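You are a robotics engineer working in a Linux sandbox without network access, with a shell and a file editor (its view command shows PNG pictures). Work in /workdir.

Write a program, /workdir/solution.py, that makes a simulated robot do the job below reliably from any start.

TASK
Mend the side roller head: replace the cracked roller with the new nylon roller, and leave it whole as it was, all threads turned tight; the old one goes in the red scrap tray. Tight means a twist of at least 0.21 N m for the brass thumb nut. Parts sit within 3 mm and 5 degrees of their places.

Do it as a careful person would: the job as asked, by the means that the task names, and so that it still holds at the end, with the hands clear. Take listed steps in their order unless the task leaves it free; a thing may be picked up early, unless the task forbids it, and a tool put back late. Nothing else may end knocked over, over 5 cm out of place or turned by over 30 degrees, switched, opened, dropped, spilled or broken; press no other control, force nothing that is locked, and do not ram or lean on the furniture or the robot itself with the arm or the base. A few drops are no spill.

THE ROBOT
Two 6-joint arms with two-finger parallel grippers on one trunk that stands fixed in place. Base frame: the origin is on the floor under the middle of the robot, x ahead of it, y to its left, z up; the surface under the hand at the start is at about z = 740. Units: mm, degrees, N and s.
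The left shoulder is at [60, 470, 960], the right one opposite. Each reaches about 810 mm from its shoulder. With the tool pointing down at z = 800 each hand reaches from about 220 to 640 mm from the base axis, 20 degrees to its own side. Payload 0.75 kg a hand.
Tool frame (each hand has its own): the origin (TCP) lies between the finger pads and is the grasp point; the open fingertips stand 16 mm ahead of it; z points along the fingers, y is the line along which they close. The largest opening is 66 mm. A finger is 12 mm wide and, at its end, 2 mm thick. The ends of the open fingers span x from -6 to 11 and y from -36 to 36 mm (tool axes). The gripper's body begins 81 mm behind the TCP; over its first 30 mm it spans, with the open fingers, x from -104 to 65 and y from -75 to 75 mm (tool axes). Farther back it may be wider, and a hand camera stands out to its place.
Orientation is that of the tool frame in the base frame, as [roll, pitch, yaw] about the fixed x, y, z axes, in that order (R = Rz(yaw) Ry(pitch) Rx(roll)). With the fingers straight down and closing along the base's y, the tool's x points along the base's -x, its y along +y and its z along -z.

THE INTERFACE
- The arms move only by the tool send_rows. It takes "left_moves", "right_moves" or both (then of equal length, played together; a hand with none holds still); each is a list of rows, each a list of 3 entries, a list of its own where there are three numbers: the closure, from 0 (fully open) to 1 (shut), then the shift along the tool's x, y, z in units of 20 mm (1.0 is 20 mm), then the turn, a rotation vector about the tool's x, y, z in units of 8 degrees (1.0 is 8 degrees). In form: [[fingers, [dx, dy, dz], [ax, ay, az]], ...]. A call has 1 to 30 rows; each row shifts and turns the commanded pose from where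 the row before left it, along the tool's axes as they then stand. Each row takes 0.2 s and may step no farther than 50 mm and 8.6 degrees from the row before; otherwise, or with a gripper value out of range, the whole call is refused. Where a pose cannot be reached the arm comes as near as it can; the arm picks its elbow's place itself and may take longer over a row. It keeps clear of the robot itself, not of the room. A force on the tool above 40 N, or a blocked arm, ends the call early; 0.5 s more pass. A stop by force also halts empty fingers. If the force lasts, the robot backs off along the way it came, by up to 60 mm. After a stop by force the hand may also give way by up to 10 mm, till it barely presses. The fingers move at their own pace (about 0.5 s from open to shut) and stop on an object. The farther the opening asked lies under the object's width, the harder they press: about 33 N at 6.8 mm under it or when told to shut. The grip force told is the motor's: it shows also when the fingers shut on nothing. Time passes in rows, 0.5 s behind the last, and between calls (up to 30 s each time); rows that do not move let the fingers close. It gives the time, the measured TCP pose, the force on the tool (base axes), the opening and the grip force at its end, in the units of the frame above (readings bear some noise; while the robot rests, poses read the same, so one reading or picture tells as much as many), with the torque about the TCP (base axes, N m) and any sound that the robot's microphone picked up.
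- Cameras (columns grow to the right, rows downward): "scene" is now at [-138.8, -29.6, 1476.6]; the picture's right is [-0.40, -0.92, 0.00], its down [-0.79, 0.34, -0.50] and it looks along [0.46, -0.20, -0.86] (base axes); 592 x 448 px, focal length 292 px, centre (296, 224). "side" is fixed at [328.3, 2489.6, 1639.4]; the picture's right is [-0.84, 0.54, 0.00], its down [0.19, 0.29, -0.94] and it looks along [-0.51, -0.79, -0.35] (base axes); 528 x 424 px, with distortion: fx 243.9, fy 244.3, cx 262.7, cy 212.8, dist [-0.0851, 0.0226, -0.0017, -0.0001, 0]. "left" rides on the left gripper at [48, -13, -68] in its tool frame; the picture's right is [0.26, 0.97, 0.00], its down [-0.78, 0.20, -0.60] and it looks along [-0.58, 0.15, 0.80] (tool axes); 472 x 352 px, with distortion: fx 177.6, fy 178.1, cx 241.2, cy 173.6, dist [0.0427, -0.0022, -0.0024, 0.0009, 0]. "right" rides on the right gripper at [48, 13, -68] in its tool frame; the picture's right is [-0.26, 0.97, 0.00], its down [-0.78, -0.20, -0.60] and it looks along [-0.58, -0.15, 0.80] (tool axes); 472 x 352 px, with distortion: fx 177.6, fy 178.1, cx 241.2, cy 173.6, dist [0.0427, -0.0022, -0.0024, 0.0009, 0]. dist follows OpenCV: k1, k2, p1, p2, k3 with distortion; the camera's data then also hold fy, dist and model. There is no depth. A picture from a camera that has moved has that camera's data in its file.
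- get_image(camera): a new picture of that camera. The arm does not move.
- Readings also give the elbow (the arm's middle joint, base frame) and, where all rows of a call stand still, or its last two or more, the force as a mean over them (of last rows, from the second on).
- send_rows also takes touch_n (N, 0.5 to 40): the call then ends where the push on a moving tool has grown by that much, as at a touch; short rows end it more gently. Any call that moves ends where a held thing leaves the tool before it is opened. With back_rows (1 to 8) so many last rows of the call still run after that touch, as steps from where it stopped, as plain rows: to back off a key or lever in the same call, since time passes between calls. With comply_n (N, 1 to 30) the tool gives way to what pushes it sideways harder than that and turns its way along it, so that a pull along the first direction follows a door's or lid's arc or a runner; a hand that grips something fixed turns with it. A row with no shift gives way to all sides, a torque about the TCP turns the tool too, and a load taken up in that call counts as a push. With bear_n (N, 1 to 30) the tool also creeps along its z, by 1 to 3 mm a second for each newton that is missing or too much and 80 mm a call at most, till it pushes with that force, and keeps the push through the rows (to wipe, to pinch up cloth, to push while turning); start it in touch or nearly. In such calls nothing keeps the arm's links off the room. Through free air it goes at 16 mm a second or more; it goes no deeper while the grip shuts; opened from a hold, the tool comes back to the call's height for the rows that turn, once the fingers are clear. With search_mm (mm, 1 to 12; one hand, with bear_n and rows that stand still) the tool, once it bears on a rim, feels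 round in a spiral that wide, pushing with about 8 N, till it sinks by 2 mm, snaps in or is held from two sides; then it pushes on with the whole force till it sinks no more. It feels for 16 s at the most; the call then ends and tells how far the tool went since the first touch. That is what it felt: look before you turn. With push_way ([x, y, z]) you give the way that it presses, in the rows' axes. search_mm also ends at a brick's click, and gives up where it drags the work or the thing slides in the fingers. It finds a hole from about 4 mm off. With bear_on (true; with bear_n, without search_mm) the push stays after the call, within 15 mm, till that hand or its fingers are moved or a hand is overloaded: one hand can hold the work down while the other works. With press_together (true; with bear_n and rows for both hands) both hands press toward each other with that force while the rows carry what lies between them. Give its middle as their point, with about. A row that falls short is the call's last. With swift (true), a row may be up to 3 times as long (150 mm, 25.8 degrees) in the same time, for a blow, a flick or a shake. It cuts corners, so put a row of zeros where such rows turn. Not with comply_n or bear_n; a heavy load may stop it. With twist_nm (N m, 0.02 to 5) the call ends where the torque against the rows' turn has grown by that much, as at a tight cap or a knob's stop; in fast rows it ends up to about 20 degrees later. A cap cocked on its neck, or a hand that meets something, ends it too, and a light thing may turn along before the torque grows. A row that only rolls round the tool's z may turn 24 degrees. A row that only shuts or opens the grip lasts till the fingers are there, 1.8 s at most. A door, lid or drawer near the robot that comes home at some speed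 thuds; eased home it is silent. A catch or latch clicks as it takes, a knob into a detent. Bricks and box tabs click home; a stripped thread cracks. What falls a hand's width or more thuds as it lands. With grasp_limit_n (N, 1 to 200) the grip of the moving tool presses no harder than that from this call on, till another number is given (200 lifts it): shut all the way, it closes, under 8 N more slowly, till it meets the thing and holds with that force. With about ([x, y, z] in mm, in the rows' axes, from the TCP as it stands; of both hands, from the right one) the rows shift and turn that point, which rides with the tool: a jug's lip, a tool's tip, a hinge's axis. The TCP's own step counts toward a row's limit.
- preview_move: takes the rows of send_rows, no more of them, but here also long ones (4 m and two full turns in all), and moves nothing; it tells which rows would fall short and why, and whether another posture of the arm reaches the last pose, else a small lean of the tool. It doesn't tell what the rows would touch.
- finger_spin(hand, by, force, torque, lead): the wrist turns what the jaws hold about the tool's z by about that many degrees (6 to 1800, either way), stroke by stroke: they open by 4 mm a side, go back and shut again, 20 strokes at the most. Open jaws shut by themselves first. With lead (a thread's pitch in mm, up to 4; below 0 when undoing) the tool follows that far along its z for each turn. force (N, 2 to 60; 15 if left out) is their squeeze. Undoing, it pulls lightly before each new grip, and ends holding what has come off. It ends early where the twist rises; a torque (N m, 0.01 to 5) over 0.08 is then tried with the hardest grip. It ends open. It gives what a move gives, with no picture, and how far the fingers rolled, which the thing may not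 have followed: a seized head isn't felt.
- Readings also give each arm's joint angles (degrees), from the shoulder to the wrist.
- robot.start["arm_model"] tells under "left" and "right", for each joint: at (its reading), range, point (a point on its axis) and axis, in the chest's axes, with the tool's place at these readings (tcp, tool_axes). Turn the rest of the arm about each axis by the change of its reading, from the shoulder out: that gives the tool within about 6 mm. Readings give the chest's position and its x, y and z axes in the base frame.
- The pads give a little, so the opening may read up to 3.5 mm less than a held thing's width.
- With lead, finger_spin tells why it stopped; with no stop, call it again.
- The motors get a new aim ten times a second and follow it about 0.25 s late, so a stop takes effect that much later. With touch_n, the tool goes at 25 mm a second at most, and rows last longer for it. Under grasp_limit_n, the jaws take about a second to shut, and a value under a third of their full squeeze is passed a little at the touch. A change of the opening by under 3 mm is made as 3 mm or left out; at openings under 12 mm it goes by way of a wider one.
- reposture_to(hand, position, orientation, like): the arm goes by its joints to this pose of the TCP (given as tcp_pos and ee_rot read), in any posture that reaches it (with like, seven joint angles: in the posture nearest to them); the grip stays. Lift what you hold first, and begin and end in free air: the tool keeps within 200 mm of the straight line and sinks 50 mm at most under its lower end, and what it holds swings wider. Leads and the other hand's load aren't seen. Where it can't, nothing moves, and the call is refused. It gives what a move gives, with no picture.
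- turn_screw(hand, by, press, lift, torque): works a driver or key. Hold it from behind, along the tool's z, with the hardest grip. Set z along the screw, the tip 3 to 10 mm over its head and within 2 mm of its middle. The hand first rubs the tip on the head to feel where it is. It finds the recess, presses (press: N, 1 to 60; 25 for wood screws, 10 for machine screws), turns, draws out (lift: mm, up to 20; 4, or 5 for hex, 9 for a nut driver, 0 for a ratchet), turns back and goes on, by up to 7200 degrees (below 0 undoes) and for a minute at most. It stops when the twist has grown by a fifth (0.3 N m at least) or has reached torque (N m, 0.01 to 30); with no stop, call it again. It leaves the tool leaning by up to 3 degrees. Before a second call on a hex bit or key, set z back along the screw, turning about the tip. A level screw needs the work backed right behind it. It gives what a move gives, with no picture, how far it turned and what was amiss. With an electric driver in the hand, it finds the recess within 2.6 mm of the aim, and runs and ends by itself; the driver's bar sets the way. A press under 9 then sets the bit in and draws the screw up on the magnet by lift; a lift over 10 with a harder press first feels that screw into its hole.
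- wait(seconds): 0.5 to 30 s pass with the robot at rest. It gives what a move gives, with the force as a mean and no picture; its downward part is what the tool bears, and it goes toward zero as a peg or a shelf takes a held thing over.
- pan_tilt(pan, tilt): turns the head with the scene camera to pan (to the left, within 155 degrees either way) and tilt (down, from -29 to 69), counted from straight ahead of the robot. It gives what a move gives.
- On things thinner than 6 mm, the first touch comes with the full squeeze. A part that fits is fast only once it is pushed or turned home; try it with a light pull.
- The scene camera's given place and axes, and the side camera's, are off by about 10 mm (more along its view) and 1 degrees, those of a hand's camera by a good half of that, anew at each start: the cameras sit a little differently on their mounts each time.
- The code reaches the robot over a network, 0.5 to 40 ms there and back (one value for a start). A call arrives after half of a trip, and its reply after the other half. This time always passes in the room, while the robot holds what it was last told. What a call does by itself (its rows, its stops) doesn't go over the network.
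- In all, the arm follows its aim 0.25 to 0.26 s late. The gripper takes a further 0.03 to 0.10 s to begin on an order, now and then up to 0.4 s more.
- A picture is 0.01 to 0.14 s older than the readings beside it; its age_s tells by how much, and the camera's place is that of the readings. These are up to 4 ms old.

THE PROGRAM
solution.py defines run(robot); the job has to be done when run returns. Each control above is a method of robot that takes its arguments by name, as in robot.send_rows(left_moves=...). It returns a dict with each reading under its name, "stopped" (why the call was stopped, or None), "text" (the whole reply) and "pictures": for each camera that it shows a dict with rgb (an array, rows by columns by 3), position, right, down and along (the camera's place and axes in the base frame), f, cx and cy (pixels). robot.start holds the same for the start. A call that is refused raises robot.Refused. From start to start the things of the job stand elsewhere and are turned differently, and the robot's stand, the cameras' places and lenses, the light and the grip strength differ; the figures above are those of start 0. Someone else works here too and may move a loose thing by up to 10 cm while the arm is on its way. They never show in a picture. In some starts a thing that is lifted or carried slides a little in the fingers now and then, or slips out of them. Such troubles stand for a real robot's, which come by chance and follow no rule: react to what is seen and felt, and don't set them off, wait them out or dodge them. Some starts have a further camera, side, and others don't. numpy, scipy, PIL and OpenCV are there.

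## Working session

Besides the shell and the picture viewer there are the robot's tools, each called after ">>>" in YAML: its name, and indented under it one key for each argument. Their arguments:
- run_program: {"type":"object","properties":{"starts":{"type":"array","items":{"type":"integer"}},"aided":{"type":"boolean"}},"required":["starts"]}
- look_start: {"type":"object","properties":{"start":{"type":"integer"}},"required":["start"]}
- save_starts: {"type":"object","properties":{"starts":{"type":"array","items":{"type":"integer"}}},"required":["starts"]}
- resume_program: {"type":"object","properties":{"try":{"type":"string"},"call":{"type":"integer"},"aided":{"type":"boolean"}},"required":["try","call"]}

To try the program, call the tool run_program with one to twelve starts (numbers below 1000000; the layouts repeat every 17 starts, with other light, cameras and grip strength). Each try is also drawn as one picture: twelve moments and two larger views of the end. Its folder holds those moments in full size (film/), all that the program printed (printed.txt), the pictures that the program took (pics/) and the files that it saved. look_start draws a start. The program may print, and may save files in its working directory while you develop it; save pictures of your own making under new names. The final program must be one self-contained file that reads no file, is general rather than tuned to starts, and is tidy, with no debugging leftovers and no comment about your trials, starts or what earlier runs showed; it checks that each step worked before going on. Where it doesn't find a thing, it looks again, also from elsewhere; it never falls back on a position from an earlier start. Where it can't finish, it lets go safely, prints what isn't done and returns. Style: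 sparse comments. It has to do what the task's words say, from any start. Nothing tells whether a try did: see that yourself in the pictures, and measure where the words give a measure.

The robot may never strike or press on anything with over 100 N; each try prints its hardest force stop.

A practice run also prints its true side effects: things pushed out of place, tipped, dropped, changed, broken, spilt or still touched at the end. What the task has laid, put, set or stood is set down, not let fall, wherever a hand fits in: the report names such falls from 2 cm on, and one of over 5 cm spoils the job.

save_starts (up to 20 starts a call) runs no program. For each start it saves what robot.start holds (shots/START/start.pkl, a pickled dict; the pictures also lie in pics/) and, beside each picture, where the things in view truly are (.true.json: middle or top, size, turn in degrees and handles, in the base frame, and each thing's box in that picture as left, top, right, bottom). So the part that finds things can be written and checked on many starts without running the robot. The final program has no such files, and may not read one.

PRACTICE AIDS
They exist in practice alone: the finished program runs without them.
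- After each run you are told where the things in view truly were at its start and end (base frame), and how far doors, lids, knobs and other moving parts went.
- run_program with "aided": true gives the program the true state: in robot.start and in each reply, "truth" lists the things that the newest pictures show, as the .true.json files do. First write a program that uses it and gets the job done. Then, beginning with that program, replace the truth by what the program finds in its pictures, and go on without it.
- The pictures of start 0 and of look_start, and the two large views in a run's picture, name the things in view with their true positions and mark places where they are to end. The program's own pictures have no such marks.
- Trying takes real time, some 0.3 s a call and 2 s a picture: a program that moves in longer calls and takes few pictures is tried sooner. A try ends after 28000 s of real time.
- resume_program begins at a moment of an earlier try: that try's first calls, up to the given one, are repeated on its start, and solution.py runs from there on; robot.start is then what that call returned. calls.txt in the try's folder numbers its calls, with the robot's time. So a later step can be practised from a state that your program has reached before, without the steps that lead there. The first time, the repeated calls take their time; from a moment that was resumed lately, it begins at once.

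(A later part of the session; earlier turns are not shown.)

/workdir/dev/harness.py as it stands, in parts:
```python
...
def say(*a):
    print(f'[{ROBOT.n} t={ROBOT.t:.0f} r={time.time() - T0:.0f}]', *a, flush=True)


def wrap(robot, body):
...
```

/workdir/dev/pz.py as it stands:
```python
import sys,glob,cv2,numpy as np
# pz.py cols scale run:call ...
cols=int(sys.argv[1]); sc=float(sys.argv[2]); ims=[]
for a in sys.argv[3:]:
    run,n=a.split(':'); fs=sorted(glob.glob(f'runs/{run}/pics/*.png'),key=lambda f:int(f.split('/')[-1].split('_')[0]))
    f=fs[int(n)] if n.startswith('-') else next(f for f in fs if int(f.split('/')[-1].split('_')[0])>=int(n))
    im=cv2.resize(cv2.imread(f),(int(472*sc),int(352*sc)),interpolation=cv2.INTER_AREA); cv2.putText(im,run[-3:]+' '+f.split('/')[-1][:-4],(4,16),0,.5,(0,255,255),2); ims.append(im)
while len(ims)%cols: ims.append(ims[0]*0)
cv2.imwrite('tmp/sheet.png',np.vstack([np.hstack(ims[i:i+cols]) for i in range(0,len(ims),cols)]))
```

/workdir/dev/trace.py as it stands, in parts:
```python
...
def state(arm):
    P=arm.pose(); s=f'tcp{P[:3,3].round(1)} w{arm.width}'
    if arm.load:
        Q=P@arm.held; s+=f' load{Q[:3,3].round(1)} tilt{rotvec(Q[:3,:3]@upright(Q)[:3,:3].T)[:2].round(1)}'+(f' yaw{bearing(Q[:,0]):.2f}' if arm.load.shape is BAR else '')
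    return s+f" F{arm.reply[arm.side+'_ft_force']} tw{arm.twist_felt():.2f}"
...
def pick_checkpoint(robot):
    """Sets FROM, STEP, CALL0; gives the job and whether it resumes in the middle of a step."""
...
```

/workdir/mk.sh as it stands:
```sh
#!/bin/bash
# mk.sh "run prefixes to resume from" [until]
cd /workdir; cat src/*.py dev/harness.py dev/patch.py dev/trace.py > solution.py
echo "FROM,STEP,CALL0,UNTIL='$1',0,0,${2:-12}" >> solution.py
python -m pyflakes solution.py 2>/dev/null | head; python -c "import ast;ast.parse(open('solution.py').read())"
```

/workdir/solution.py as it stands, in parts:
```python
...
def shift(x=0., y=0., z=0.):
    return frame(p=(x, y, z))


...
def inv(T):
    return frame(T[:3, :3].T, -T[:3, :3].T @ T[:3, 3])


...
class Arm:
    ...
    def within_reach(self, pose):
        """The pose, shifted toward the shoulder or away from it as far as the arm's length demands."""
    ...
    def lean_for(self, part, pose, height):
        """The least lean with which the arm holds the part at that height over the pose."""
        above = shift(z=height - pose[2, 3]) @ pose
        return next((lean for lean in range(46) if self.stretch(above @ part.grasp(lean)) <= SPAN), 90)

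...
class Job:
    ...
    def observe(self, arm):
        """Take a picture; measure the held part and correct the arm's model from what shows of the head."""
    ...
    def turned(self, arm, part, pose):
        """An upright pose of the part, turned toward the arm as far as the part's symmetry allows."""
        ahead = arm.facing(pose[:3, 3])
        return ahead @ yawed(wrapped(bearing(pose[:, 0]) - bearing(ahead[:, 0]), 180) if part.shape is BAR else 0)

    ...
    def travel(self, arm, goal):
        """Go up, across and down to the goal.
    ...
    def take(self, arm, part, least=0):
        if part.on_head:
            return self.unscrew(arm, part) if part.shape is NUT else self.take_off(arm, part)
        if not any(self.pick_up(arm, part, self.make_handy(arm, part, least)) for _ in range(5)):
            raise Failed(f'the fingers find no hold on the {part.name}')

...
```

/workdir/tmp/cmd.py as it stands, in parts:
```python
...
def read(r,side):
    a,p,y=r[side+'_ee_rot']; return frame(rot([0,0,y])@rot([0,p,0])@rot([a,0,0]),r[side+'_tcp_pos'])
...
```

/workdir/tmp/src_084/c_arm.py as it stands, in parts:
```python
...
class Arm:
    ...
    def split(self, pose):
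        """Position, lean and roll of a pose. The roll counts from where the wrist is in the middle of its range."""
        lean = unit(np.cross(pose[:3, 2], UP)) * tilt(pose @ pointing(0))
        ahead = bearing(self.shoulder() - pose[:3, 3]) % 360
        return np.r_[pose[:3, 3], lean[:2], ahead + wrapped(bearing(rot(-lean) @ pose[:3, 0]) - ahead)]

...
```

```bash
cd /workdir; cat dev/harness.py dev/patch.py dev/trace.py dev/ed.py; cat dev/r148.py | head -60
```

```text
# ================= development harness =================
import sys, time, pickle, traceback
np.set_printoptions(precision=2, suppress=True, linewidth=220)
LOG = []
T0 = time.time()


class Proxy:
    def __init__(s, robot):
        s._r = robot; s.start = robot.start; s.Refused = robot.Refused; s.n = 0; s.t = robot.start.get('time_s', 0); s.truth = None
        LOG.append(('start', {}, robot.start))

    def __getattr__(s, name):
        def f(**k):
            r = getattr(s._r, name)(**k); s.n += 1; s.t = r.get('time_s', s.t); s.truth = r.get('truth') or s.truth
            LOG.append((name, k, r)); return r
        return f


def dump(view, name, uv=None, agrees=None, scale=2):
    img = cv2.resize(view.rgb, None, fx=scale, fy=scale, interpolation=cv2.INTER_CUBIC)
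    if uv is not None:
        for i, (u, v) in enumerate(uv):
            ok = agrees is None or agrees[i]
            cv2.circle(img, (int(round((u + .5) * scale - .5)), int(round((v + .5) * scale - .5))), 1, (0, 255, 0) if ok else (255, 0, 0), -1)
    cv2.imwrite(name + '.jpg', img[..., ::-1])


def say(*a):
    print(f'[{ROBOT.n} t={ROBOT.t:.0f} r={time.time() - T0:.0f}]', *a, flush=True)


def wrap(robot, body):
    global ROBOT
    ROBOT = Proxy(robot); old = sys.stdout; sys.stdout = open('out.txt', 'w')
    try:
        body(ROBOT)
    except Exception:
        traceback.print_exc(file=sys.stdout); print(traceback.format_exc()[-300:], file=old)
    finally:
        sys.stdout.flush(); sys.stdout = old
        pickle.dump(LOG, open('log.pkl', 'wb'))
def patch_job(job):
    for p in job.parts + job.nylons + job.steels + job.nuts + [job.bar] + ([job.new] if hasattr(job, 'new') else []):
        ref = thumb_nut('', 85) if p.shape is NUT else tie_bar() if p.shape is BAR else steel_roller(0) if p.shape is STEEL else nylon_roller(0)
        for k in ('belt', 'sides', 'opening', 'tips', 'width'): setattr(p, k, getattr(ref, k))
        p.__dict__.setdefault('misses', [])
    for p in job.steels: p.looks = dark
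    job.bar.__class__ = Bar
    for a in job.arms: a.__dict__.setdefault('pinch', a.width); a.__dict__.setdefault('tried', []); a.__dict__.setdefault('taken_at', a.pose())
    if hasattr(job, 'new') and job.new not in job.parts: job.parts.append(job.new)
    return job


# ================= development tracing =================
import os, functools
DEPTH=[0]; FITS=[]
def short(x):
    if isinstance(x,Arm): return x.side[0].upper()
    if isinstance(x,Part): return x.name
    if callable(x): return x.__name__
    if isinstance(x,View): return 'view'+('' if getattr(x,'anchored',0) else '(free)')
    if isinstance(x,np.ndarray) and x.shape==(4,4): return str(np.round(x[:3,3],1))
    if isinstance(x,np.ndarray): return 'array'
    if isinstance(x,(float,np.floating)): return f'{x:.2f}'
    if isinstance(x,(tuple,list)): return '('+' '.join(short(y) for y in x[:3])+')'
    return str(x)
def state(arm):
    P=arm.pose(); s=f'tcp{P[:3,3].round(1)} w{arm.width}'
    if arm.load:
        Q=P@arm.held; s+=f' load{Q[:3,3].round(1)} tilt{rotvec(Q[:3,:3]@upright(Q)[:3,:3].T)[:2].round(1)}'+(f' yaw{bearing(Q[:,0]):.2f}' if arm.load.shape is BAR else '')
    return s+f" F{arm.reply[arm.side+'_ft_force']} tw{arm.twist_felt():.2f}"
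def truth_of(part,arm):
    t=ROBOT.truth or []; t=t if isinstance(t,list) else t['things']
    key='brass' if part.shape is NUT else 'bar' if part.shape is BAR else 'steel' if part.shape is STEEL else 'crack' if 'crack' in part.name else 'nylon'
    c=[(apply(inv(arm.head),a['centre']),a.get('tilt',0)) for a in t if key in a['name'] and 'centre' in a]
    return ' '.join(f'{p.round()}t{k:.0f}' for p,k in c if abs(p[0])>12 or k>5 or abs(abs(p[1])-85)>12)
def traced(cls,name,post=None):
    f=getattr(cls,name)
    def g(self,*a,**k):
        DEPTH[0]+=1
        try: r=f(self,*a,**k)
        except Exception as e:
            say(' '*DEPTH[0]+name,*map(short,a),'RAISED',type(e).__name__,e); raise
        finally: DEPTH[0]-=1
        arm=self if isinstance(self,Arm) else next((x for x in a if isinstance(x,Arm)),None)
        say(' '*DEPTH[0]+name,*map(short,a),'->',short(r),*([post(self,a,r)] if post else [state(arm)] if arm else []))
        return r
    setattr(cls,name,g)
_fit=Fit.__init__
def fit_init(self,view,T,cov,bodies,*a,**k):
    _fit(self,view,T,cov,bodies,*a,**k); self.n=len(bodies); view.__dict__.setdefault('fits',[]).append(self)
Fit.__init__=fit_init
def show(view):
    F=[f for f in view.__dict__.get('fits',[]) if f.uv is not None]; G=[f for f in F if f.quality>.5] or F[-1:]
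    view.__dict__.setdefault('no',ROBOT.n)
    dump(view,f'v{view.no:03d}',np.vstack([f.uv for f in G]) if G else None,np.concatenate([f.agrees for f in G]) if G else None)
    new=F[view.__dict__.get('told',0):]; view.told=len(F)
    return ' | '.join(f"{'head' if f.n>1 else 'part'} q{f.quality:.2f} n{f.count} x{f.x.round(1)}" for f in sorted(new,key=lambda f:-f.quality)[:3])
LAST=[None]
traced(Job,'observe',lambda j,a,r:LAST.__setitem__(0,r) or show(r))
traced(Job,'spot',lambda j,a,r:short(a[1].pose)+f' tilt{tilt(a[1].pose):.0f} TRUE '+truth_of(a[1],a[0])+' '+show(LAST[0]))
traced(Job,'sightings',lambda j,a,r:' '.join(f'tilt{tilt(p):.0f}' for p in r[:3])+' TRUE '+truth_of(a[1],a[0])+' '+show(LAST[0]))
for n in 'any_hold any_grip'.split(): traced(Job,n,lambda j,a,r:'')
traced(Job,'pose_on_post',lambda j,a,r:('' if r is None else f'tilt{tilt(r):.1f} ')+show(a[1]))
traced(Job,'find_tray',lambda j,a,r:short(j.tray))
traced(Job,'calibrate',lambda j,a,r:untwist(inv(a[0].given)@a[0].mount))
traced(Job,'find_head',lambda j,a,r:str(untwist(a[0].head))+str(a[0].errors[:6]))
for n in 'find_cracked make_handy pick_up free_hand shove close_in clasp draw_off lower set_down slip_on unscrew screw_down let_go reach_for'.split(): traced(Job,n)
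traced(Arm,'glide')
for n in 'stroke tighten'.split(): traced(Strokes,n,lambda s,a,r:state(s.arm))
traced(Job,'colours_around',lambda j,a,r:f'n{len(r)} red{red(*r.T).mean():.2f}')
_rows=Arm.rows
def rows_(self,rows,**k):
    try: return _rows(self,rows,**k)
    finally:
        r=self.reply; e={a:b for a,b in r.items() if a not in ROBOT.start and a!='truth' and 'mean' not in a and 'allow' not in a and 'so far' not in a}
        e={a:b for a,b in e.items() if not(a.startswith('stopped in') and ('touch_n' in k or 'twist_nm' in k) and 'grew' in b)}
        if e: say('      NOTE',str(e)[:330],state(self) if 'search_mm' in k else '')
Arm.rows=rows_
def save(job,i):
    arms=job.arms
    for a in arms: a.robot=None
    job.robot=None
    import copyreg
    names={id(v):k for k,v in globals().items() if isinstance(v,(Box,Lathe)) or callable(v) and k in('golden','yellowed','grey','white','dark')}
    class P(pickle.Pickler):
        def persistent_id(s,o):
            if isinstance(o,type) and o.__name__ in('Job','Arm','Part','Bar'): return o.__name__
            return names.get(id(o))
    P(open(f'job{i}.pkl','wb')).dump(job)
    for a in arms: a.robot=ROBOT
    job.robot=ROBOT; say(f'===== checkpoint {i} call {CALL0+ROBOT.n}')
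def restore(path,note=True):
    class U(pickle.Unpickler):
        def persistent_load(s,k): return globals()[k]
    job=U(open('/workdir/runs/'+path,'rb')).load(); job.robot=ROBOT
    for a in job.arms*note: a.robot=ROBOT; a.note(ROBOT.start)
    return patch_job(job)
def loud(job,step,i):
    def f(*parts):
        try: step(*parts)
        except Failed as e:
            say('FAILED TRY:',e); save(job,f'{i}_{CALL0+ROBOT.n}'); raise
    return f
def _fix102(job): job.active=job.right; job.steel.pose=shift(-256,-64)@lying(STEEL,77); job.right.closure=0.
def _fix111(job): job.active=job.right; job.bar.pose=shift(-100,-150)@yawed(90); job.bar.on_head=False; job.right.closure=0.
def _fix106(job):
    arm=job.active=job.right; arm.closure=1.; arm.take_on(job.steel,inv(job.steel.grasp(5))); job.nuts[0].pose=shift(-125,-120)
BORROW={662:('042_start102/job8.pkl',8,_fix102),331:('042_start106/job5.pkl',5,_fix106),306:('042_start111/job4.pkl',4,_fix111)}
def _fixnut(job,new):
    arm=job.active=job.left; arm.closure=1-18/66; nut=job.nuts[1]; arm.take_on(nut,inv(nut.grasp(0))); job.new.pose=shift(*new)
BORROW.update({186:('074_start153/job2.pkl',2,lambda j:_fixnut(j,(-114,136))),187:('074_start153/job2.pkl',2,lambda j:_fixnut(j,(-114,136))),175:('074_start150/job2.pkl',2,lambda j:_fixnut(j,(-122,135)))})
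def pick_checkpoint(robot):
    """Sets FROM, STEP, CALL0; gives the job and whether it resumes in the middle of a step."""
    import glob,re
    global FROM,STEP,CALL0
    best=[]; st=robot.start
    far=lambda r:sum(np.abs(np.array(r[s+'_tcp_pos'])-st[s+'_tcp_pos']).sum() for s in('left','right'))
    dirs=sum([glob.glob('/workdir/runs/'+a+'*') for a in FROM.split()],[])
    for d in dirs:
        for t,i,c in re.findall(r't=(\d+).*checkpoint (\S+) call (\d+)',open(d+'/out.txt').read()):
            if abs(float(t)-st["time_s"])<6:
                j=restore(os.path.basename(d)+f'/job{i}.pkl',False)
                best.append((round(sum(np.abs(np.array(a.reply[a.side+'_tcp_pos'])-st[a.side+'_tcp_pos']).sum() for a in j.arms)),-int(i.split('_')[0]),i,os.path.basename(d),int(c)))
    if best and min(best)[0]<15:
        e,_,i,FROM,CALL0=min(best); STEP=-_; say('resuming',FROM,i,CALL0,e)
        return restore(f'{FROM}/job{i}.pkl'),'_' in i
    if BORROW.get(round(st['time_s'])):
        path,STEP,fix=BORROW[round(st['time_s'])]; job=restore(path); fix(job); say('borrowing',path); return job,True
    for d in dirs:
        out=open(d+'/out.txt').read()
        for n,t in re.findall(r'\[(\d+) t=(\d+).*left the tool',out):
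            if abs(float(t)-st['time_s'])<1.5:
                L=pickle.load(open(d+'/log.pkl','rb')); n=int(n)
                if far(L[n][2])>6: continue
                STEP=max(int(i) for i,c in re.findall(r'checkpoint (\d+) call (\d+)',out) if int(c)<n); FROM=os.path.basename(d); CALL0=n
                job=restore(f'{FROM}/job{STEP}.pkl'); side=next(k for k in L[n][1] if k.endswith('_moves'))[:-6]
                arm=job.active=getattr(job,side); arm.closure=L[n][1][side+'_moves'][-1][0]; part=job.steps()[STEP-1][2]
                if 'stroke' not in next((l for l in out.splitlines() if l.startswith(f'[{n} ') and 'RAISED' in l),'stroke'):
                    arm.load,arm.held,part.on_head=part,inv(part.grasp(tilt(arm.pose()@pointing(0)))),False
                say('resuming at a slip',FROM,STEP,n,part.name,state(arm)); return job,True
    raise RuntimeError('no checkpoint')
def body(robot):
    job,broken=pick_checkpoint(robot) if FROM and robot.start['time_s']>0 else (Job(robot),False)
    if STEP==0: save(job,0); job.attempt(loud(job,job.survey,0))
    for i,(name,step,part) in enumerate(job.steps(),1):
        if i<STEP or i>=UNTIL: continue
        if broken:
            def step(*parts,real=step,first=[1]):
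                if first: first.pop(); raise Failed('resumed')
                real(*parts)
        else: save(job,i)
        say('=====',name); job.attempt(loud(job,step,i),part); broken=False
    save(job,UNTIL)
    if UNTIL>=12: job.attempt(job.withdraw); say('ALL DONE')
def run(robot): wrap(robot,body)
def sub(path, old, new):
    s=open(path).read(); assert s.count(old)==1, (path, old[:60], s.count(old)); open(path,'w').write(s.replace(old,new))
def between(path, a, b, new):
    s=open(path).read(); i=s.index(a); j=s.index(b,i); open(path,'w').write(s[:i]+new+s[j:])
G='/workdir/src/a_geo.py'; S='/workdir/src/b_see.py'; A='/workdir/src/c_arm.py'; J='/workdir/src/d_job.py'; T='/workdir/dev/trace.py'


def r148(robot):
    job=restore('066_start148/job2.pkl'); part=job.nuts[1]; job.active=job.left; job.left.closure=0.
    part.pose,part.on_head=shift(0,85,0),False
    say('new roller',short(job.new.pose))
    vp=Job.viewpoint
    def viewpoint(self,arm,part,pose):
        hand,tool=vp(self,arm,part,pose); say('viewpoint',short(pose),round(tilt(pose)),'tool',short(tool),'lean',round(tilt(tool@pointing(0))),'yaw',round(bearing(tool[:,0]))); return hand,tool
    Job.viewpoint=viewpoint
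    save(job,2)
    try: job.lay_ready(part); say('RESULT ok')
    except Failed as e: say('RESULT LOST',e)
    save(job,3)
def run(robot): wrap(robot,r148)
```

```bash
cd /workdir; ./mk.sh "" 12; R=085_start177; python dev/pz.py 3 1.1 $R:317 $R:319 $R:321 $R:353 $R:355 $R:357 $R:185 $R:194 $R:334
```

```text
(no output)
```

View /workdir/tmp/sheet.png

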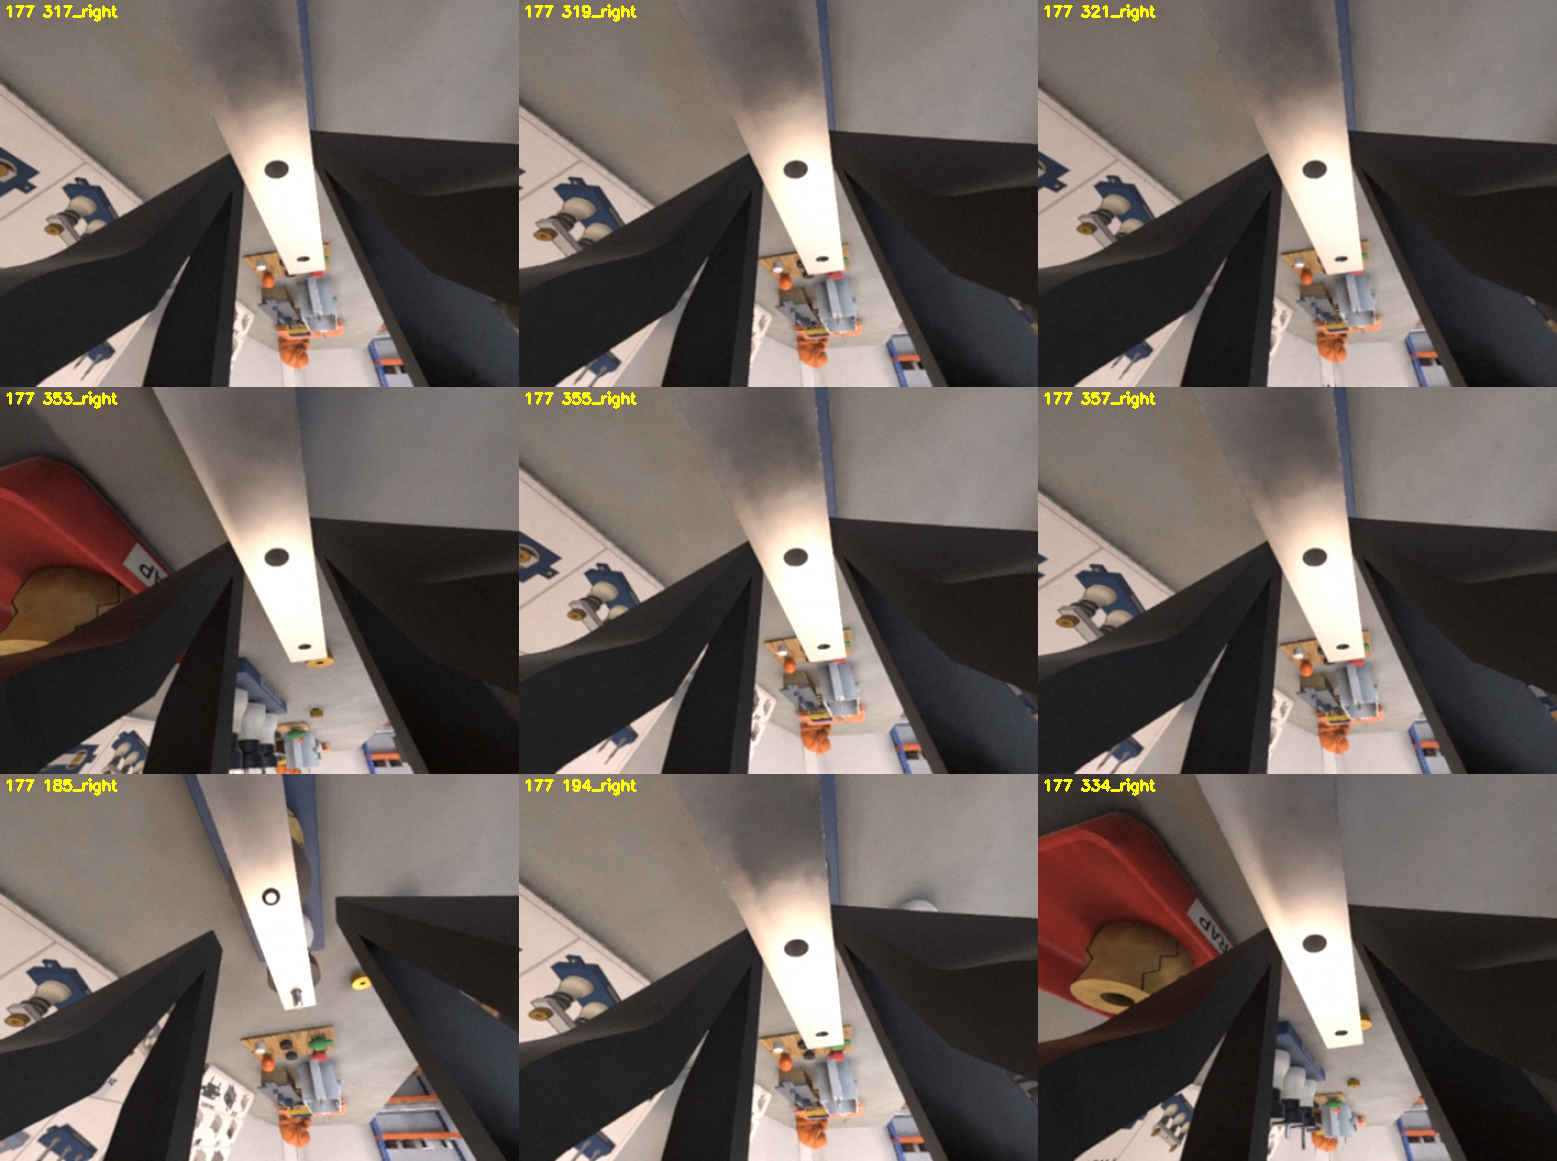

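>>> run_program:
  starts: [177]
  aided: true

```text
start 177: the program ran to its end; ended at 1302 s after 727 calls; force stops 0; side effects: none; picture: runs/086_start177/film.png
truly, at the start (base frame, mm): nylon roller middle [500.0, 15.0, 784.0], turned -90.0 degrees; steel roller middle [500.0, 15.0, 818.0], turned -90.0 degrees; nylon roller middle [378.0, 53.0, 760.0], turned 25.0 degrees; steel roller middle [500.0, -70.0, 818.0], turned -90.0 degrees; nylon roller middle [500.0, -155.0, 784.0], turned -90.0 degrees; steel roller middle [500.0, -155.0, 818.0], turned -90.0 degrees; tie bar middle [500.0, -70.0, 839.0], turned -90.0 degrees; brass thumb nut middle [500.0, -155.0, 853.0], turned -90.0 degrees; cracked roller middle [500.0, -70.0, 784.0], turned -90.0 degrees; former scrap top [515.0, -345.0, 744.0], turned -90.0 degrees; red scrap tray middle [515.0, -345.0, 755.0], turned -90.0 degrees; leaf basket middle [485.0, 875.0, 776.0], turned 90.0 degrees; filter lid middle [640.0, 640.0, 803.0], turned -90.0 degrees; drain plug middle [493.0, 408.0, 765.0], turned -90.0 degrees; coarse screen middle [615.0, 858.0, 784.0], turned -90.0 degrees; black thumb nut middle [560.0, 408.0, 756.0], turned 90.0 degrees
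truly, at the end (base frame, mm): nylon roller middle [500.0, 15.0, 784.0], turned -90.0 degrees; steel roller middle [500.0, 15.0, 818.0], turned -90.0 degrees; nylon roller middle [500.0, -70.0, 784.0], turned 8.0 degrees; steel roller middle [500.0, -70.0, 818.0], turned -93.0 degrees; nylon roller middle [500.0, -155.0, 784.0], turned -90.0 degrees; steel roller middle [500.0, -155.0, 818.0], turned -90.0 degrees; tie bar middle [501.0, -69.0, 839.0], turned -90.0 degrees; brass thumb nut middle [500.0, 15.0, 853.0], turned 19.0 degrees; brass thumb nut middle [500.0, -155.0, 853.0], turned -149.0 degrees; cracked roller middle [518.0, -343.0, 764.0], turned -119.0 degrees; former scrap top [515.0, -345.0, 744.0], turned -90.0 degrees; red scrap tray middle [515.0, -345.0, 755.0], turned -90.0 degrees
```

```bash
cd /workdir; cp tmp/solution_084.py solution.py; grep -n "=====\|FAILED" runs/086_start177/out.txt | head -60; awk '/===== refit the tie bar/,/FAILED TRY/' runs/086_start177/out.txt | cut -c1-260 | head -50
```

```text
1:[0 t=0 r=0] ===== checkpoint 0 call 0
11:[22 t=29 r=16] ===== checkpoint 1 call 22
12:[22 t=29 r=16] ===== lay the new roller ready
20:[29 t=60 r=48] ===== checkpoint 2 call 29
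21:[29 t=60 r=48] ===== take off the left thumb nut
58:[104 t=285 r=201] ===== checkpoint 3 call 104
59:[104 t=285 r=201] ===== take off the right thumb nut
78:[140 t=371 r=257] ===== checkpoint 4 call 140
79:[140 t=371 r=257] ===== take off the tie bar
92:[161 t=399 r=278] ===== checkpoint 5 call 161
93:[161 t=399 r=278] ===== take off the steel roller
106:[182 t=427 r=298] ===== checkpoint 6 call 182
107:[182 t=427 r=298] ===== put the cracked roller in the scrap tray
125:[206 t=462 r=322] ===== checkpoint 7 call 206
126:[206 t=462 r=322] ===== fit the new roller
148:[235 t=520 r=376] ===== checkpoint 8 call 235
149:[235 t=520 r=376] ===== refit the steel roller
170:[262 t=555 r=404] ===== checkpoint 9 call 262
171:[262 t=555 r=404] ===== refit the tie bar
190:[288 t=585 r=429] FAILED TRY: the tie bar does not go onto its post
191:[288 t=585 r=429] ===== checkpoint 9_288 call 288
221:[325 t=633 r=472] FAILED TRY: the tie bar does not go onto its post
222:[325 t=633 r=472] ===== checkpoint 9_325 call 325
252:[362 t=682 r=512] FAILED TRY: the tie bar does not go onto its post
253:[362 t=682 r=512] ===== checkpoint 9_362 call 362
283:[399 t=728 r=551] FAILED TRY: the tie bar does not go onto its post
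284:[399 t=728 r=551] ===== checkpoint 9_399 call 399
314:[436 t=776 r=591] FAILED TRY: the tie bar does not go onto its post
315:[436 t=776 r=591] ===== checkpoint 9_436 call 436
345:[473 t=824 r=632] FAILED TRY: the tie bar does not go onto its post
346:[473 t=824 r=632] ===== checkpoint 9_473 call 473
376:[510 t=871 r=674] FAILED TRY: the tie bar does not go onto its post
377:[510 t=871 r=674] ===== checkpoint 9_510 call 510
407:[546 t=926 r=716] ===== checkpoint 10 call 546
408:[546 t=926 r=716] ===== refit and tighten the right thumb nut
442:[613 t=1044 r=795] ===== checkpoint 11 call 613
443:[613 t=1044 r=795] ===== refit and tighten the left thumb nut
494:[722 t=1294 r=973] ===== checkpoint 12 call 722
[262 t=555 r=404] ===== refit the tie bar
[264 t=559 r=406]   observe R -> view(free) head q0.94 n31 x[-0.1  0.3  0.3  0.  -0.   0. ] | head q0.87 n31 x[-0.3  0.3  0.5  0.  -0.   0. ]
[264 t=559 r=407]  spot R tie bar [-110.2 -300.1    0.9] fit_any_way -> True [-109.  -300.1    1.7] tilt0 TRUE [-117. -299.    8.]t0 part q0.86 n305 x[ 0.   7.  -0.4 30.6  0.1 -0. ] | part q0.86 n305 x[ 0.   0.9 -0.3  0.1  0.1  0. ] | part q0.86 n305 x[ 0.   7
[264 t=559 r=407] make_handy R tie bar 10 -> (73.92 10 0) tcp[-131.6 -304.6  146.4] w66.0 F[0.4, -0.4, 1.9] tw-0.03
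[267 t=565 r=410]    observe R -> view head q0.63 n966 x[-0.3  1.1  0.5  0.  -0.1  0.1]
[267 t=565 r=410]   spot R tie bar [-109.  -300.1    1.7] fit_part -> True [-110.2 -300.7    1.4] tilt0 TRUE [-117. -299.    8.]t0 part q0.98 n151 x[ 0.6 -1.2 -0.2  0.  -0.2 -0.3] | part q0.90 n109 x[ 1.3  0.  -0.4 -0.3  0.4  0. ] | part q0.71 n70 x[-0.3  0.1 
[269 t=568 r=411]  close_in R tie bar <lambda> array -> True tcp[-109.3 -302.3   21.5] w48.0 F[1.0, -0.2, 1.8] tw-0.00
[270 t=569 r=412]  clasp R tie bar -> True tcp[-109.3 -301.9   21.4] w27.7 load[-109.2 -300.7    1.4] tilt[-0.  -0.2] yaw-90.06 F[1.5, 0.5, 5.6] tw0.03
[272 t=570 r=414]  observe R -> view part q0.98 n138 x[-0.3 -0.1 -0.2  0.3  0.   0.2] | head q0.70 n664 x[ 0.6  0.2  0.  -0.1  0.  -0. ]
[272 t=570 r=414] pick_up R tie bar (73.92 10 0) -> True tcp[-113.7 -303.2   46.7] w27.7 load[-114.  -301.9   26.6] tilt[-0.4  0.4] yaw-89.80 F[1.2, 0.5, -4.5] tw0.02
[274 t=576 r=419]  observe R -> view(free) head q1.00 n35 x[-0.5  0.   0.1  0.   0.1  0. ] | head q1.00 n35 x[-0.6  0.3 -0.1 -0.   0.   0.1] | part q0.95 n138 x[ 0.1 -0.   0.1 -0.1 -0.1  0. ]
[276 t=577 r=421]  observe R -> view(free) head q0.98 n46 x[-0.7 -0.2 -0.7 -0.4 -0.3  0.3] | head q0.94 n36 x[-0.6 -0.   0.1  0.   0.1  0. ] | part q0.94 n138 x[-0. -0. -0. -0. -0. -0.]
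[278 t=578 r=422]  observe R -> view(free) head q1.00 n34 x[ 2.5 -1.9  0.2  0.  -0.1 -0.4] | head q0.97 n34 x[ 2.2 -0.  -0.2 -0.  -0.3 -0. ] | part q0.93 n138 x[-0.1 -0.  -0.1 -0.1  0.  -0. ]
[280 t=580 r=423]  observe R -> view(free) head q1.00 n34 x[-0.7  0.   0.1  0.   0.1  0. ] | head q1.00 n33 x[ 7.9 -0.2  3.8  0.4 -1.   0. ] | part q0.94 n138 x[-0.  -0.  -0.1 -0.1  0.  -0. ]
[282 t=581 r=425]  observe R -> view(free) head q1.00 n34 x[-0.7  0.   0.1  0.   0.1  0. ] | head q1.00 n34 x[ 6.6 -1.9  2.2  0.2 -0.6 -0.4] | part q0.94 n138 x[ 0.1  0.   0.2  0.2 -0.   0. ]
[284 t=582 r=426]  observe R -> view(free) head q1.00 n33 x[-0.6  0.   0.1  0.   0.1  0. ] | head q0.97 n33 x[ 7.2 -0.5  3.3  0.3 -0.9 -0.1] | part q0.89 n137 x[ 0.2  0.   0.2  0.3 -0.1  0. ]
[286 t=583 r=428]  observe R -> view(free) head q1.00 n34 x[-1.   0.   0.1  0.   0.1  0. ] | part q0.95 n138 x[-0.3 -0.  -0.3 -0.3  0.  -0. ]
[288 t=585 r=429]  observe R -> view(free) head q1.00 n34 x[-0.6 -0.   0.1 -0.   0.1  0. ] | head q0.97 n34 x[ 7.8 -1.1  3.3  0.3 -0.9 -0.2] | part q0.91 n137 x[ 0.2 -0.   0.3 -0.  -0.   0. ]
[288 t=585 r=429]  slip_on R tie bar 93.00 RAISED Failed the tie bar does not go onto its post
[288 t=585 r=429] FAILED TRY: the tie bar does not go onto its post
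```

```bash
cd /workdir; sed -n '/^class Fit/,$p' src/b_see.py; awk '/===== refit the tie bar/,/===== refit and tighten the right/' runs/086_start177/out.txt | cut -c1-260 | tail -28
```

```text
class Fit:
    """A pose fitted to a picture's edges, from a guess T whose own twist has covariance cov."""

    def __init__(self, view, T, cov, bodies, covers=(), slide=0, reaches=(6, 4, 3, 2, 2)):
        self.x, self.T, self.cov, self.quality, self.count = np.zeros(6), T, cov, 0., 0
        self.uv = self.agrees = None
        prior = np.linalg.inv(cov)
        for reach in ((0,) if slide else ()) + reaches:
            points, uv, normals = outline(view, self.T, bodies, covers)
            if len(uv) < 25:
                self.quality = 0.
                return
            if reach:
                offset, strength = view.edges_near(uv, normals, reach)
            else:
                offset, strength = normals @ view.best_slide(uv, normals, slide)[0], np.full(len(uv), 15.)
            J, step, scale = slopes(view, self.T, points, normals), np.zeros(6), reach or 6
            for n in range(8):
                miss = (offset - J @ step) / (scale / (4 if n > 1 else 2)) if reach else 0
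                weight = np.clip(strength / 15, 0, 1) / (1 + miss ** 2) ** 2 / (scale / 2) ** 2
                info = J.T @ (J * weight[:, None]) + prior
                step = np.linalg.solve(info, J.T @ (weight * offset) - prior @ self.x)
            self.T = self.T @ twist(step)
            self.x = untwist(inv(T) @ self.T)
        self.cov, self.count = np.linalg.inv(info), len(uv)
        self.uv, self.agrees = uv, (abs(offset - J @ step) < .8) & (strength > 5)
        self.quality, self.evidence = self.agrees.mean(), (self.agrees * np.minimum(strength, 60) - 5).sum()
        self.surprise = np.sqrt(self.x @ prior @ self.x)


def find_mount(views, given):
    """The camera's true pose in the tool frame, from the dark fingers at several openings."""
    t = np.linspace(0, 1, 25)[:, None, None, None]

    def edge_points(view, mount):
        edges = finger_edges(view.width)
        points = edges[:, :, 0] + t * (edges[:, :, 1] - edges[:, :, 0])
        uv = view.pixels(apply(inv(mount), points))
        d = unit(uv[-1] - uv[0]) * [[[1]], [[-1]]]
        normals = np.broadcast_to(np.stack([-d[..., 1], d[..., 0]], -1), uv.shape)
        keep = view.inside(uv)
        keep[np.arange(25) % 4 > 0, :, 1] = False
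        return points[keep], uv[keep], normals[keep]

    grid = np.mgrid[-12:12.1:1.2, -12:12.1:1.2, -18:22:2.5].reshape(3, -1).T
    score = 0
    for view in views:
        points, _, normals = edge_points(view, given)
        uv = view.pixels(apply(inv(given), points) - grid[:, None])
        light = np.log(view.image.mean(2) + 15)
        score += np.clip(light[view.index(uv + 3 * normals)] - light[view.index(uv - 3 * normals)], 0, .5).mean(1)
    mount = given @ frame(p=grid[score.argmax()])
    for reach in (6, 4, 3, 2, 2):
        J, offset, strength = [], [], []
        for view in views:
            points, uv, normals = edge_points(view, mount)
            o, s = view.edges_near(uv, normals, reach)
            at = uv + o[:, None] * normals
            outward = view.colours(at + 1.5 * normals).sum(1) > view.colours(at - 1.5 * normals).sum(1)
            J.append(slopes(view, inv(mount), points, normals))
            offset.append(o)
            strength.append(s * outward)
        J, offset, strength, step = np.vstack(J), np.concatenate(offset), np.concatenate(strength), np.zeros(6)
        for _ in range(10):
            weight = np.clip(strength / 25, 0, 1) / (1 + ((offset - J @ step) / (reach / 4)) ** 2) ** 2
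            step = np.linalg.solve(J.T @ (J * weight[:, None]) + .05 * np.eye(6), J.T @ (weight * offset))
        mount = inv(twist(step)) @ mount
    return twist([0, .15, 0, 0, -.25, .12]) @ mount, np.mean((abs(offset - J @ step) < .5) & (strength > 5))


def tints(view, uv):
    """The colours inside an outline, against the picture's cast and the brightness around the outline."""
    hull = cv2.convexHull(uv.astype(np.float32))[:, 0]
    centre = (hull.max(0) + hull.min(0)) / 2
    cast = np.median(view.image[~view.hidden], 0) + 5
    around = np.median(view.colours(hull + 7 * unit(hull - centre))) + 5
    inside = np.vstack([centre + share * (hull - centre) for share in (.55, .7, .85)])
    return (view.colours(inside) + 5) / (cast / cast.mean() * around)


def distinct(shape, scored):
    """The best of the scored poses, one for each place."""
    best = []
    for _, pose in sorted(scored, key=lambda entry: -entry[0]):
        if all(np.linalg.norm(middle(shape, pose - other)) > 15 for other in best):
            best.append(pose)
    return best


def sweep(view, T, shape, patches, nodes, covers):
    """The likeliest poses of a shape: its outline is slid over the picture around each of the nodes."""
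    found = []
    for node in nodes:
        point = middle(shape, node)
        seen = apply(T, point)
        if seen[2] < .5 * np.linalg.norm(seen) or not view.shows(view.pixels(seen)):
            continue
        bodies = [(shape, shift())]
        _, uv, normals = outline(view, T @ node, bodies, covers)
        if len(uv) > .4 * len(silhouette(T @ node, bodies)):
            slide, score = view.best_slide(uv, normals, int(30 * view.focal[0] / seen[2]) + 1, patches)
            found.append((score, shift(*view.on_plane(T, view.pixels(seen) + slide, point[2]) - point) @ node))
    return distinct(shape, found)[:16]
[515 t=881 r=683]   lower R [-110. -300.    0.] 4 -> 0.77 tcp[-111.3 -302.3   20.4] w27.7 load[-111.4 -300.8    0.8] tilt[-0.   0.3] yaw-90.36 F[0.3, 0.1, 1.3] tw0.02
[516 t=882 r=684]   let_go R [-111.4 -300.8    0.8] -> None tcp[-111.5 -302.3   20.5] w47.7 F[0.2, -0.6, -1.0] tw-0.04
[517 t=883 r=685]  set_down R [-110. -300.    0.] -> True tcp[-114.7 -302.4   62.6] w47.7 F[-0.4, 0.3, -2.5] tw-0.07
[517 t=883 r=685] free_hand -> None
[519 t=888 r=687] observe R -> view head q0.71 n878 x[ 0.1 -0.3  0.4  0.1 -0.1 -0. ]
[519 t=888 r=687] pose_on_post R view tie bar -> None part q0.18 n234 x[ 0.3  0.1  1.3 -0.  -0.   0. ] | part q0.14 n222 x[ 0.5  0.1  0.9 -0.  -0.2  0.1] | part q0.10 n216 x[-0.1 -0.1 -0.7  0.   0.1 -0.1]
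[521 t=889 r=688] observe R -> view head q0.72 n963 x[ 0.2  0.1  0.1  0.1 -0.1 -0. ]
[521 t=889 r=688] pose_on_post R view tie bar -> None part q0.17 n288 x[ 0.   0.  -0.7 -0.1 -0.2 -0. ] | part q0.16 n248 x[-0.1  0.1  4.8  0.2  0.6 -0.1] | part q0.13 n248 x[ 0.2  0.  -2.2 -0.   0.2  0. ]
[523 t=892 r=690]   observe R -> view(free) 
[523 t=892 r=692]  spot R tie bar [-111.4 -300.8    0.8] fit_any_way -> True [-110.6 -300.3    1.8] tilt0 TRUE [-120. -298.    8.]t0 part q0.84 n305 x[-0.5  0.8  1.   0.1  0.   0.2] | part q0.84 n305 x[ 0.1  0.8 -0.2  0.   0.1  0. ] | part q0.84 n305 x[ 0.1  0
[523 t=892 r=692] make_handy R tie bar 10 -> (73.39 10 0) tcp[-133.8 -306.   146.7] w47.7 F[-0.1, 0.3, 1.3] tw-0.02
[526 t=899 r=695]    observe R -> view head q0.64 n970 x[ 0.   0.6 -0.1 -0.1 -0.1  0. ]
[526 t=899 r=695]   spot R tie bar [-110.6 -300.3    1.8] fit_part -> True [-111.4 -301.4    1.5] tilt0 TRUE [-120. -298.    8.]t0 part q0.97 n151 x[ 1.1 -0.8 -0.3  0.  -0.1 -0.3] | part q0.91 n109 x[ 0.9 -0.1 -0.5 -0.4  0.4  0. ] | part q0.71 n69 x[-1.   0.6 
[528 t=902 r=696]  close_in R tie bar <lambda> array -> True tcp[-110.  -302.3   21.7] w47.7 F[0.7, 0.0, 1.1] tw0.03
[529 t=903 r=697]  clasp R tie bar -> True tcp[-110.3 -302.4   21.4] w27.7 load[-110.2 -301.4    1.5] tilt[-0.  -0.2] yaw-90.91 F[1.2, -0.7, 4.7] tw-0.02
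[531 t=904 r=699]  observe R -> view part q1.00 n138 x[-0.5 -0.2 -0.5 -0.3 -0.   0.6] | head q0.68 n715 x[-0.2  0.3 -0.2 -0.1  0.   0. ]
[531 t=904 r=699] pick_up R tie bar (73.39 10 0) -> True tcp[-112.8 -303.1   47.8] w27.7 load[-113.1 -301.6   27.4] tilt[-0.   0.5] yaw-90.05 F[0.0, 1.6, -4.9] tw-0.01
[533 t=910 r=704]  observe R -> view(free) part q0.94 n138 x[-0.  0. -0. -0. -0.  0.] | head q0.94 n51 x[-0.5 -0.   0.1  0.   0.1  0. ] | head q0.94 n49 x[-0.5 -0.2  0.1 -0.   0.1  0. ]
[535 t=912 r=706]  observe R -> view part q0.95 n138 x[-0.  -0.  -0.  -0.1  0.  -0. ] | head q0.85 n62 x[-0.7  0.1  0.1  0.   0.1 -0. ]
[541 t=917 r=710]  glide [  0.   -1.5 139.5] 4 -> True tcp[  0.7  -1.1 144.7] w27.7 load[  0.7   0.2 124.2] tilt[-0.5 -0.2] yaw-89.80 F[1.7, 1.2, 0.2] tw-0.03
[542 t=920 r=712]       NOTE {'stopped in row 10 (right hand)': "the force on the tool changed by as much as was asked; the commanded pose now lies on the row's line, as far along as the tool got"} 
[542 t=920 r=712]  lower R [ 0.  0. 93.] -> -1.09 tcp[  0.5  -1.3 112.4] w27.7 load[ 0.6  0.2 91.9] tilt[-0.  -0.2] yaw-90.00 F[3.7, 2.9, 3.9] tw0.02
[542 t=920 r=712] slip_on R tie bar 93.00 -> None tcp[  0.5  -1.3 112.4] w27.7 load[ 0.6  0.2 91.9] tilt[-0.  -0.2] yaw-90.00 F[3.7, 2.9, 3.9] tw0.02
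[543 t=922 r=713] let_go R [ 0.  0. 93.] True -> None tcp[  0.7  -1.5 112.4] w47.7 F[0.9, -0.7, 0.5] tw-0.02
[546 t=926 r=716] observe R -> view head q0.68 n718 x[ 0.3 -0.3  0.9 -0.   0.1  0. ]
[546 t=926 r=716] pose_on_post R view tie bar -> [ 0.7  0.8 92.4] tilt0.6 part q0.97 n256 x[-0.8  0.7 -0.6  0.6  0.1  0.1] | part q0.97 n256 x[-0.8  0.7 -6.6  0.5  0.1  0.1] | part q0.35 n251 x[-0.3  0.  -0.  -0.  -0.  -0. ]
[546 t=926 r=716] ===== checkpoint 10 call 546
[546 t=926 r=716] ===== refit and tighten the right thumb nut
```

```bash
cd /workdir; python - <<'E'
import glob,re
rows=[]
for d in sorted(glob.glob('runs/*/out.txt')):
    if int(d.split('/')[1][:3])<40: continue
    s=open(d).read()
    m=re.search(r'===== refit the tie bar(.*?)(===== refit and tighten the right|\Z)',s,re.S)
    if not m: continue
    L=m.group(1).splitlines()
    idx=[i for i,l in enumerate(L) if 'pick_up R tie bar' in l or 'pick_up L tie bar' in l]
    if not idx: continue
    out=[]
    for l in L[idx[0]+1:]:
        if 'observe' in l:
            h=re.findall(r'head q([\d.]+) n(\d+) x\[([^\]]*)\]',l)
            out.append(('free ' if 'free' in l else '')+(f'n{h[-1][1]} q{h[-1][0]}' if h else '-'))
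        if 'NOTE' in l and ('search' in l or 'felt' in l or 'sank' in l): out.append('SEARCH')
        if 'lower ' in l: out.append('low'+re.search(r'-> (\S+)',l).group(1))
        if 'slip_on' in l: break
    lean=re.search(r'tie bar \((\S+) (\d+)',L[idx[0]])
    print(d.split('/')[1],L[idx[0]].split('pick_up ')[1][0],lean and lean.groups(),out[:9])
E
```

```text
040_start34 R ('61.03', '7') ['n80 q0.94', 'n78 q0.91', 'low-0.34']
040_start37 R ('70.39', '0') ['n128 q0.92', 'n92 q0.98', 'low7.78', 'low-0.60']
040_start38 R ('62.10', '7') ['n115 q0.87', 'n92 q0.91', 'low-0.93']
040_start39 R ('-89.53', '0') ['n232 q0.82', 'n103 q0.95', 'low25.31', 'SEARCH', 'low-0.28']
040_start41 R ('73.29', '10') ['n126 q0.81', 'n113 q0.91', 'low-0.29']
040_start42 R ('61.81', '6') ['n153 q0.84', 'n106 q0.93', 'low0.92']
040_start43 R ('61.82', '5') ['n86 q0.92', 'n84 q0.95', 'low0.44']
040_start44 R ('69.77', '0') ['n220 q0.83', 'n118 q0.95', 'low26.14', 'SEARCH', 'low1.16']
040_start45 R ('62.17', '8') []
040_start52 R ('70.30', '0') ['n271 q0.83', 'n98 q0.95', 'low-0.10']
040_start53 R ('81.08', '0') ['n144 q0.94', 'n95 q0.95', 'low0.32']
040_start74 R ('70.13', '0') ['n247 q0.82', 'n131 q0.89', 'low1.88']
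042_start102 R ('60.84', '8') ['n111 q0.85', 'n98 q0.94', 'low0.64']
042_start106 R ('62.30', '7') ['n189 q0.86', 'n112 q0.90', 'low1.56']
042_start111 R ('61.62', '6') ['n139 q0.93', 'n102 q0.91', 'low-0.04']
058_start54 R ('70.27', '0') ['n138 q0.90', 'n85 q0.94', 'low-0.58']
058_start55 R ('62.37', '7') ['n121 q0.92', 'n96 q0.93', 'low-0.66']
058_start58 R ('73.29', '10') ['n128 q0.92', 'n109 q0.94', 'low0.73']
058_start59 R ('61.56', '6') ['n154 q0.88', 'n98 q0.96', 'low-0.61']
058_start60 R ('61.83', '6') ['n284 q0.83', 'n129 q0.91', 'low-0.48']
058_start61 R ('70.52', '0') ['n311 q0.84', 'n132 q0.95', 'low-0.21']
058_start62 R ('62.64', '7') ['n108 q0.88', 'n90 q0.93', 'low0.22']
058_start63 R ('70.03', '0') ['n229 q0.79', 'n96 q0.92', 'low0.07']
058_start64 R ('70.14', '0') ['n295 q0.83', 'n116 q0.93', 'low26.11', 'SEARCH', 'low-0.10']
058_start65 R ('70.01', '0') ['n309 q0.82', 'n102 q0.96', 'low5.02', 'low0.55']
058_start66 R ('70.57', '0') ['n211 q0.85', 'n98 q0.93', 'low1.72']
058_start67 R ('72.52', '6') ['n109 q0.93', 'n100 q0.90', 'low-0.61']
077_start85 R ('62.03', '8') []
077_start88 R ('70.00', '0') ['n186 q0.74', 'n93 q0.76', 'low-0.38']
077_start90 R ('-89.37', '0') ['n329 q0.77', 'n118 q0.94', 'low-0.00']
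077_start93 R ('-132.53', '22') ['n358 q0.69', 'n106 q0.91', 'low-0.68']
077_start94 R ('62.44', '5') ['n139 q0.88', 'n92 q0.92', 'low0.25']
078_start93 R ('61.86', '6') ['n144 q0.93', 'n96 q0.95', 'low-0.33']
079_start93 R None ['n127 q0.86', 'low0.23', 'free -', 'n778 q0.71', 'n510 q0.73', 'n133 q0.94', 'n96 q0.93', 'low-0.36']
086_start177 R ('73.92', '10') ['free n35 q1.00', 'free n36 q0.94', 'free n34 q0.97', 'free n33 q1.00', 'free n34 q1.00', 'free n33 q0.97', 'free n34 q1.00', 'free n34 q0.97']
```

```bash
cd /workdir; grep -h "calibrate R" runs/086_start177/out.txt runs/058_start5[4589]/out.txt runs/058_start6[01]/out.txt runs/040_start34/out.txt | cut -c1-120
cat > dev/aside.py <<'E'


def aside(robot):
    job,_=pick_checkpoint(robot); arm,part=job.right,job.bar
    job.take(arm, part, arm.lean_for(part, job.turned(arm, part, part.seat), part.rim + 26))
    seat=job.turned(arm, part, part.seat); rim=shift(z=part.rim - seat[2, 3]) @ seat
    for x in (-65,-50,-35,-20,0,30,-50):
        job.travel(arm, arm.within_reach(shift(x=x,z=45) @ rim @ inv(arm.held)))
        say('ASIDE',x,state(arm)); v=job.observe(arm)
        say('   sigma',np.sqrt(np.diag(v.fits[-1].cov)).round(2))
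def run(robot): wrap(robot,aside)
E
./mk.sh "086" 12; cat dev/aside.py >> solution.py
```

```text
[11 t=13 r=7] calibrate R -> None [-3.29  2.28 14.69 -0.32 -0.43  0.37]
[11 t=12 r=9] calibrate R -> None [ 0.32 -4.07 16.73 -0.44 -0.84 -0.37]
[11 t=12 r=8] calibrate R -> None [-0.34 -2.39  9.55  0.44 -0.46  0.26]
[11 t=12 r=8] calibrate R -> None [3.1  4.19 0.47 0.4  0.29 0.16]
[11 t=12 r=8] calibrate R -> None [ 1.36 -1.16  8.34 -0.16 -0.67  0.2 ]
[11 t=12 r=9] calibrate R -> None [ 4.24 -1.05 -9.82 -0.2  -0.17  0.28]
[11 t=12 r=8] calibrate R -> None [ 1.5  -6.88 -6.75 -0.12 -0.92  0.25]
[16 t=16 r=11] calibrate R -> None [ 0.87  5.64 15.94 -0.74 -0.23  0.35]
```

>>> resume_program:
  try: "086_start177"
  call: 262
  aided: true

```text
start 177: the program ran to its end; ended at 583 s after 24 calls; force stops 0; side effects: former bar is still touched; picture: runs/087_start177/film.png
truly, at the start (base frame, mm): nylon roller middle [500.0, 15.0, 784.0], turned -90.0 degrees; steel roller middle [500.0, 15.0, 818.0], turned -90.0 degrees; nylon roller middle [378.0, 53.0, 760.0], turned 25.0 degrees; steel roller middle [500.0, -70.0, 818.0], turned -90.0 degrees; nylon roller middle [500.0, -155.0, 784.0], turned -90.0 degrees; steel roller middle [500.0, -155.0, 818.0], turned -90.0 degrees; tie bar middle [500.0, -70.0, 839.0], turned -90.0 degrees; brass thumb nut middle [500.0, -155.0, 853.0], turned -90.0 degrees; cracked roller middle [500.0, -70.0, 784.0], turned -90.0 degrees; former scrap top [515.0, -345.0, 744.0], turned -90.0 degrees; red scrap tray middle [515.0, -345.0, 755.0], turned -90.0 degrees; leaf basket middle [485.0, 875.0, 776.0], turned 90.0 degrees; filter lid middle [640.0, 640.0, 803.0], turned -90.0 degrees; drain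 plug middle [493.0, 408.0, 765.0], turned -90.0 degrees; coarse screen middle [615.0, 858.0, 784.0], turned -90.0 degrees; black thumb nut middle [560.0, 408.0, 756.0], turned 90.0 degrees
truly, at the end (base frame, mm): nylon roller middle [500.0, 15.0, 784.0], turned -90.0 degrees; steel roller middle [500.0, 15.0, 818.0], turned -90.0 degrees; nylon roller middle [500.0, -70.0, 784.0], turned 8.0 degrees; steel roller middle [500.0, -70.0, 818.0], turned -93.0 degrees; nylon roller middle [500.0, -155.0, 784.0], turned -90.0 degrees; steel roller middle [500.0, -155.0, 818.0], turned -90.0 degrees; tie bar middle [447.0, -67.0, 905.0], turned -90.0 degrees; brass thumb nut middle [391.0, 148.0, 748.0], turned 37.0 degrees; former scrap top [515.0, -345.0, 744.0], turned -90.0 degrees; hose spigot middle [483.0, 336.0, 765.0], turned -90.0 degrees; red scrap tray middle [515.0, -345.0, 755.0], turned -90.0 degrees; drain plug middle [493.0, 408.0, 765.0], turned -90.0 degrees; black thumb nut middle [560.0, 336.0, 756.0], turned 90.0 degrees; black thumb nut middle [560.0, 408.0, 756.0], turned 90.0 degrees; roller leaflet middle [847.0, 18.0, 873.0], turned -88.0 degrees; float ball middle [623.0, 408.0, 769.0], turned 90.0 degrees
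```

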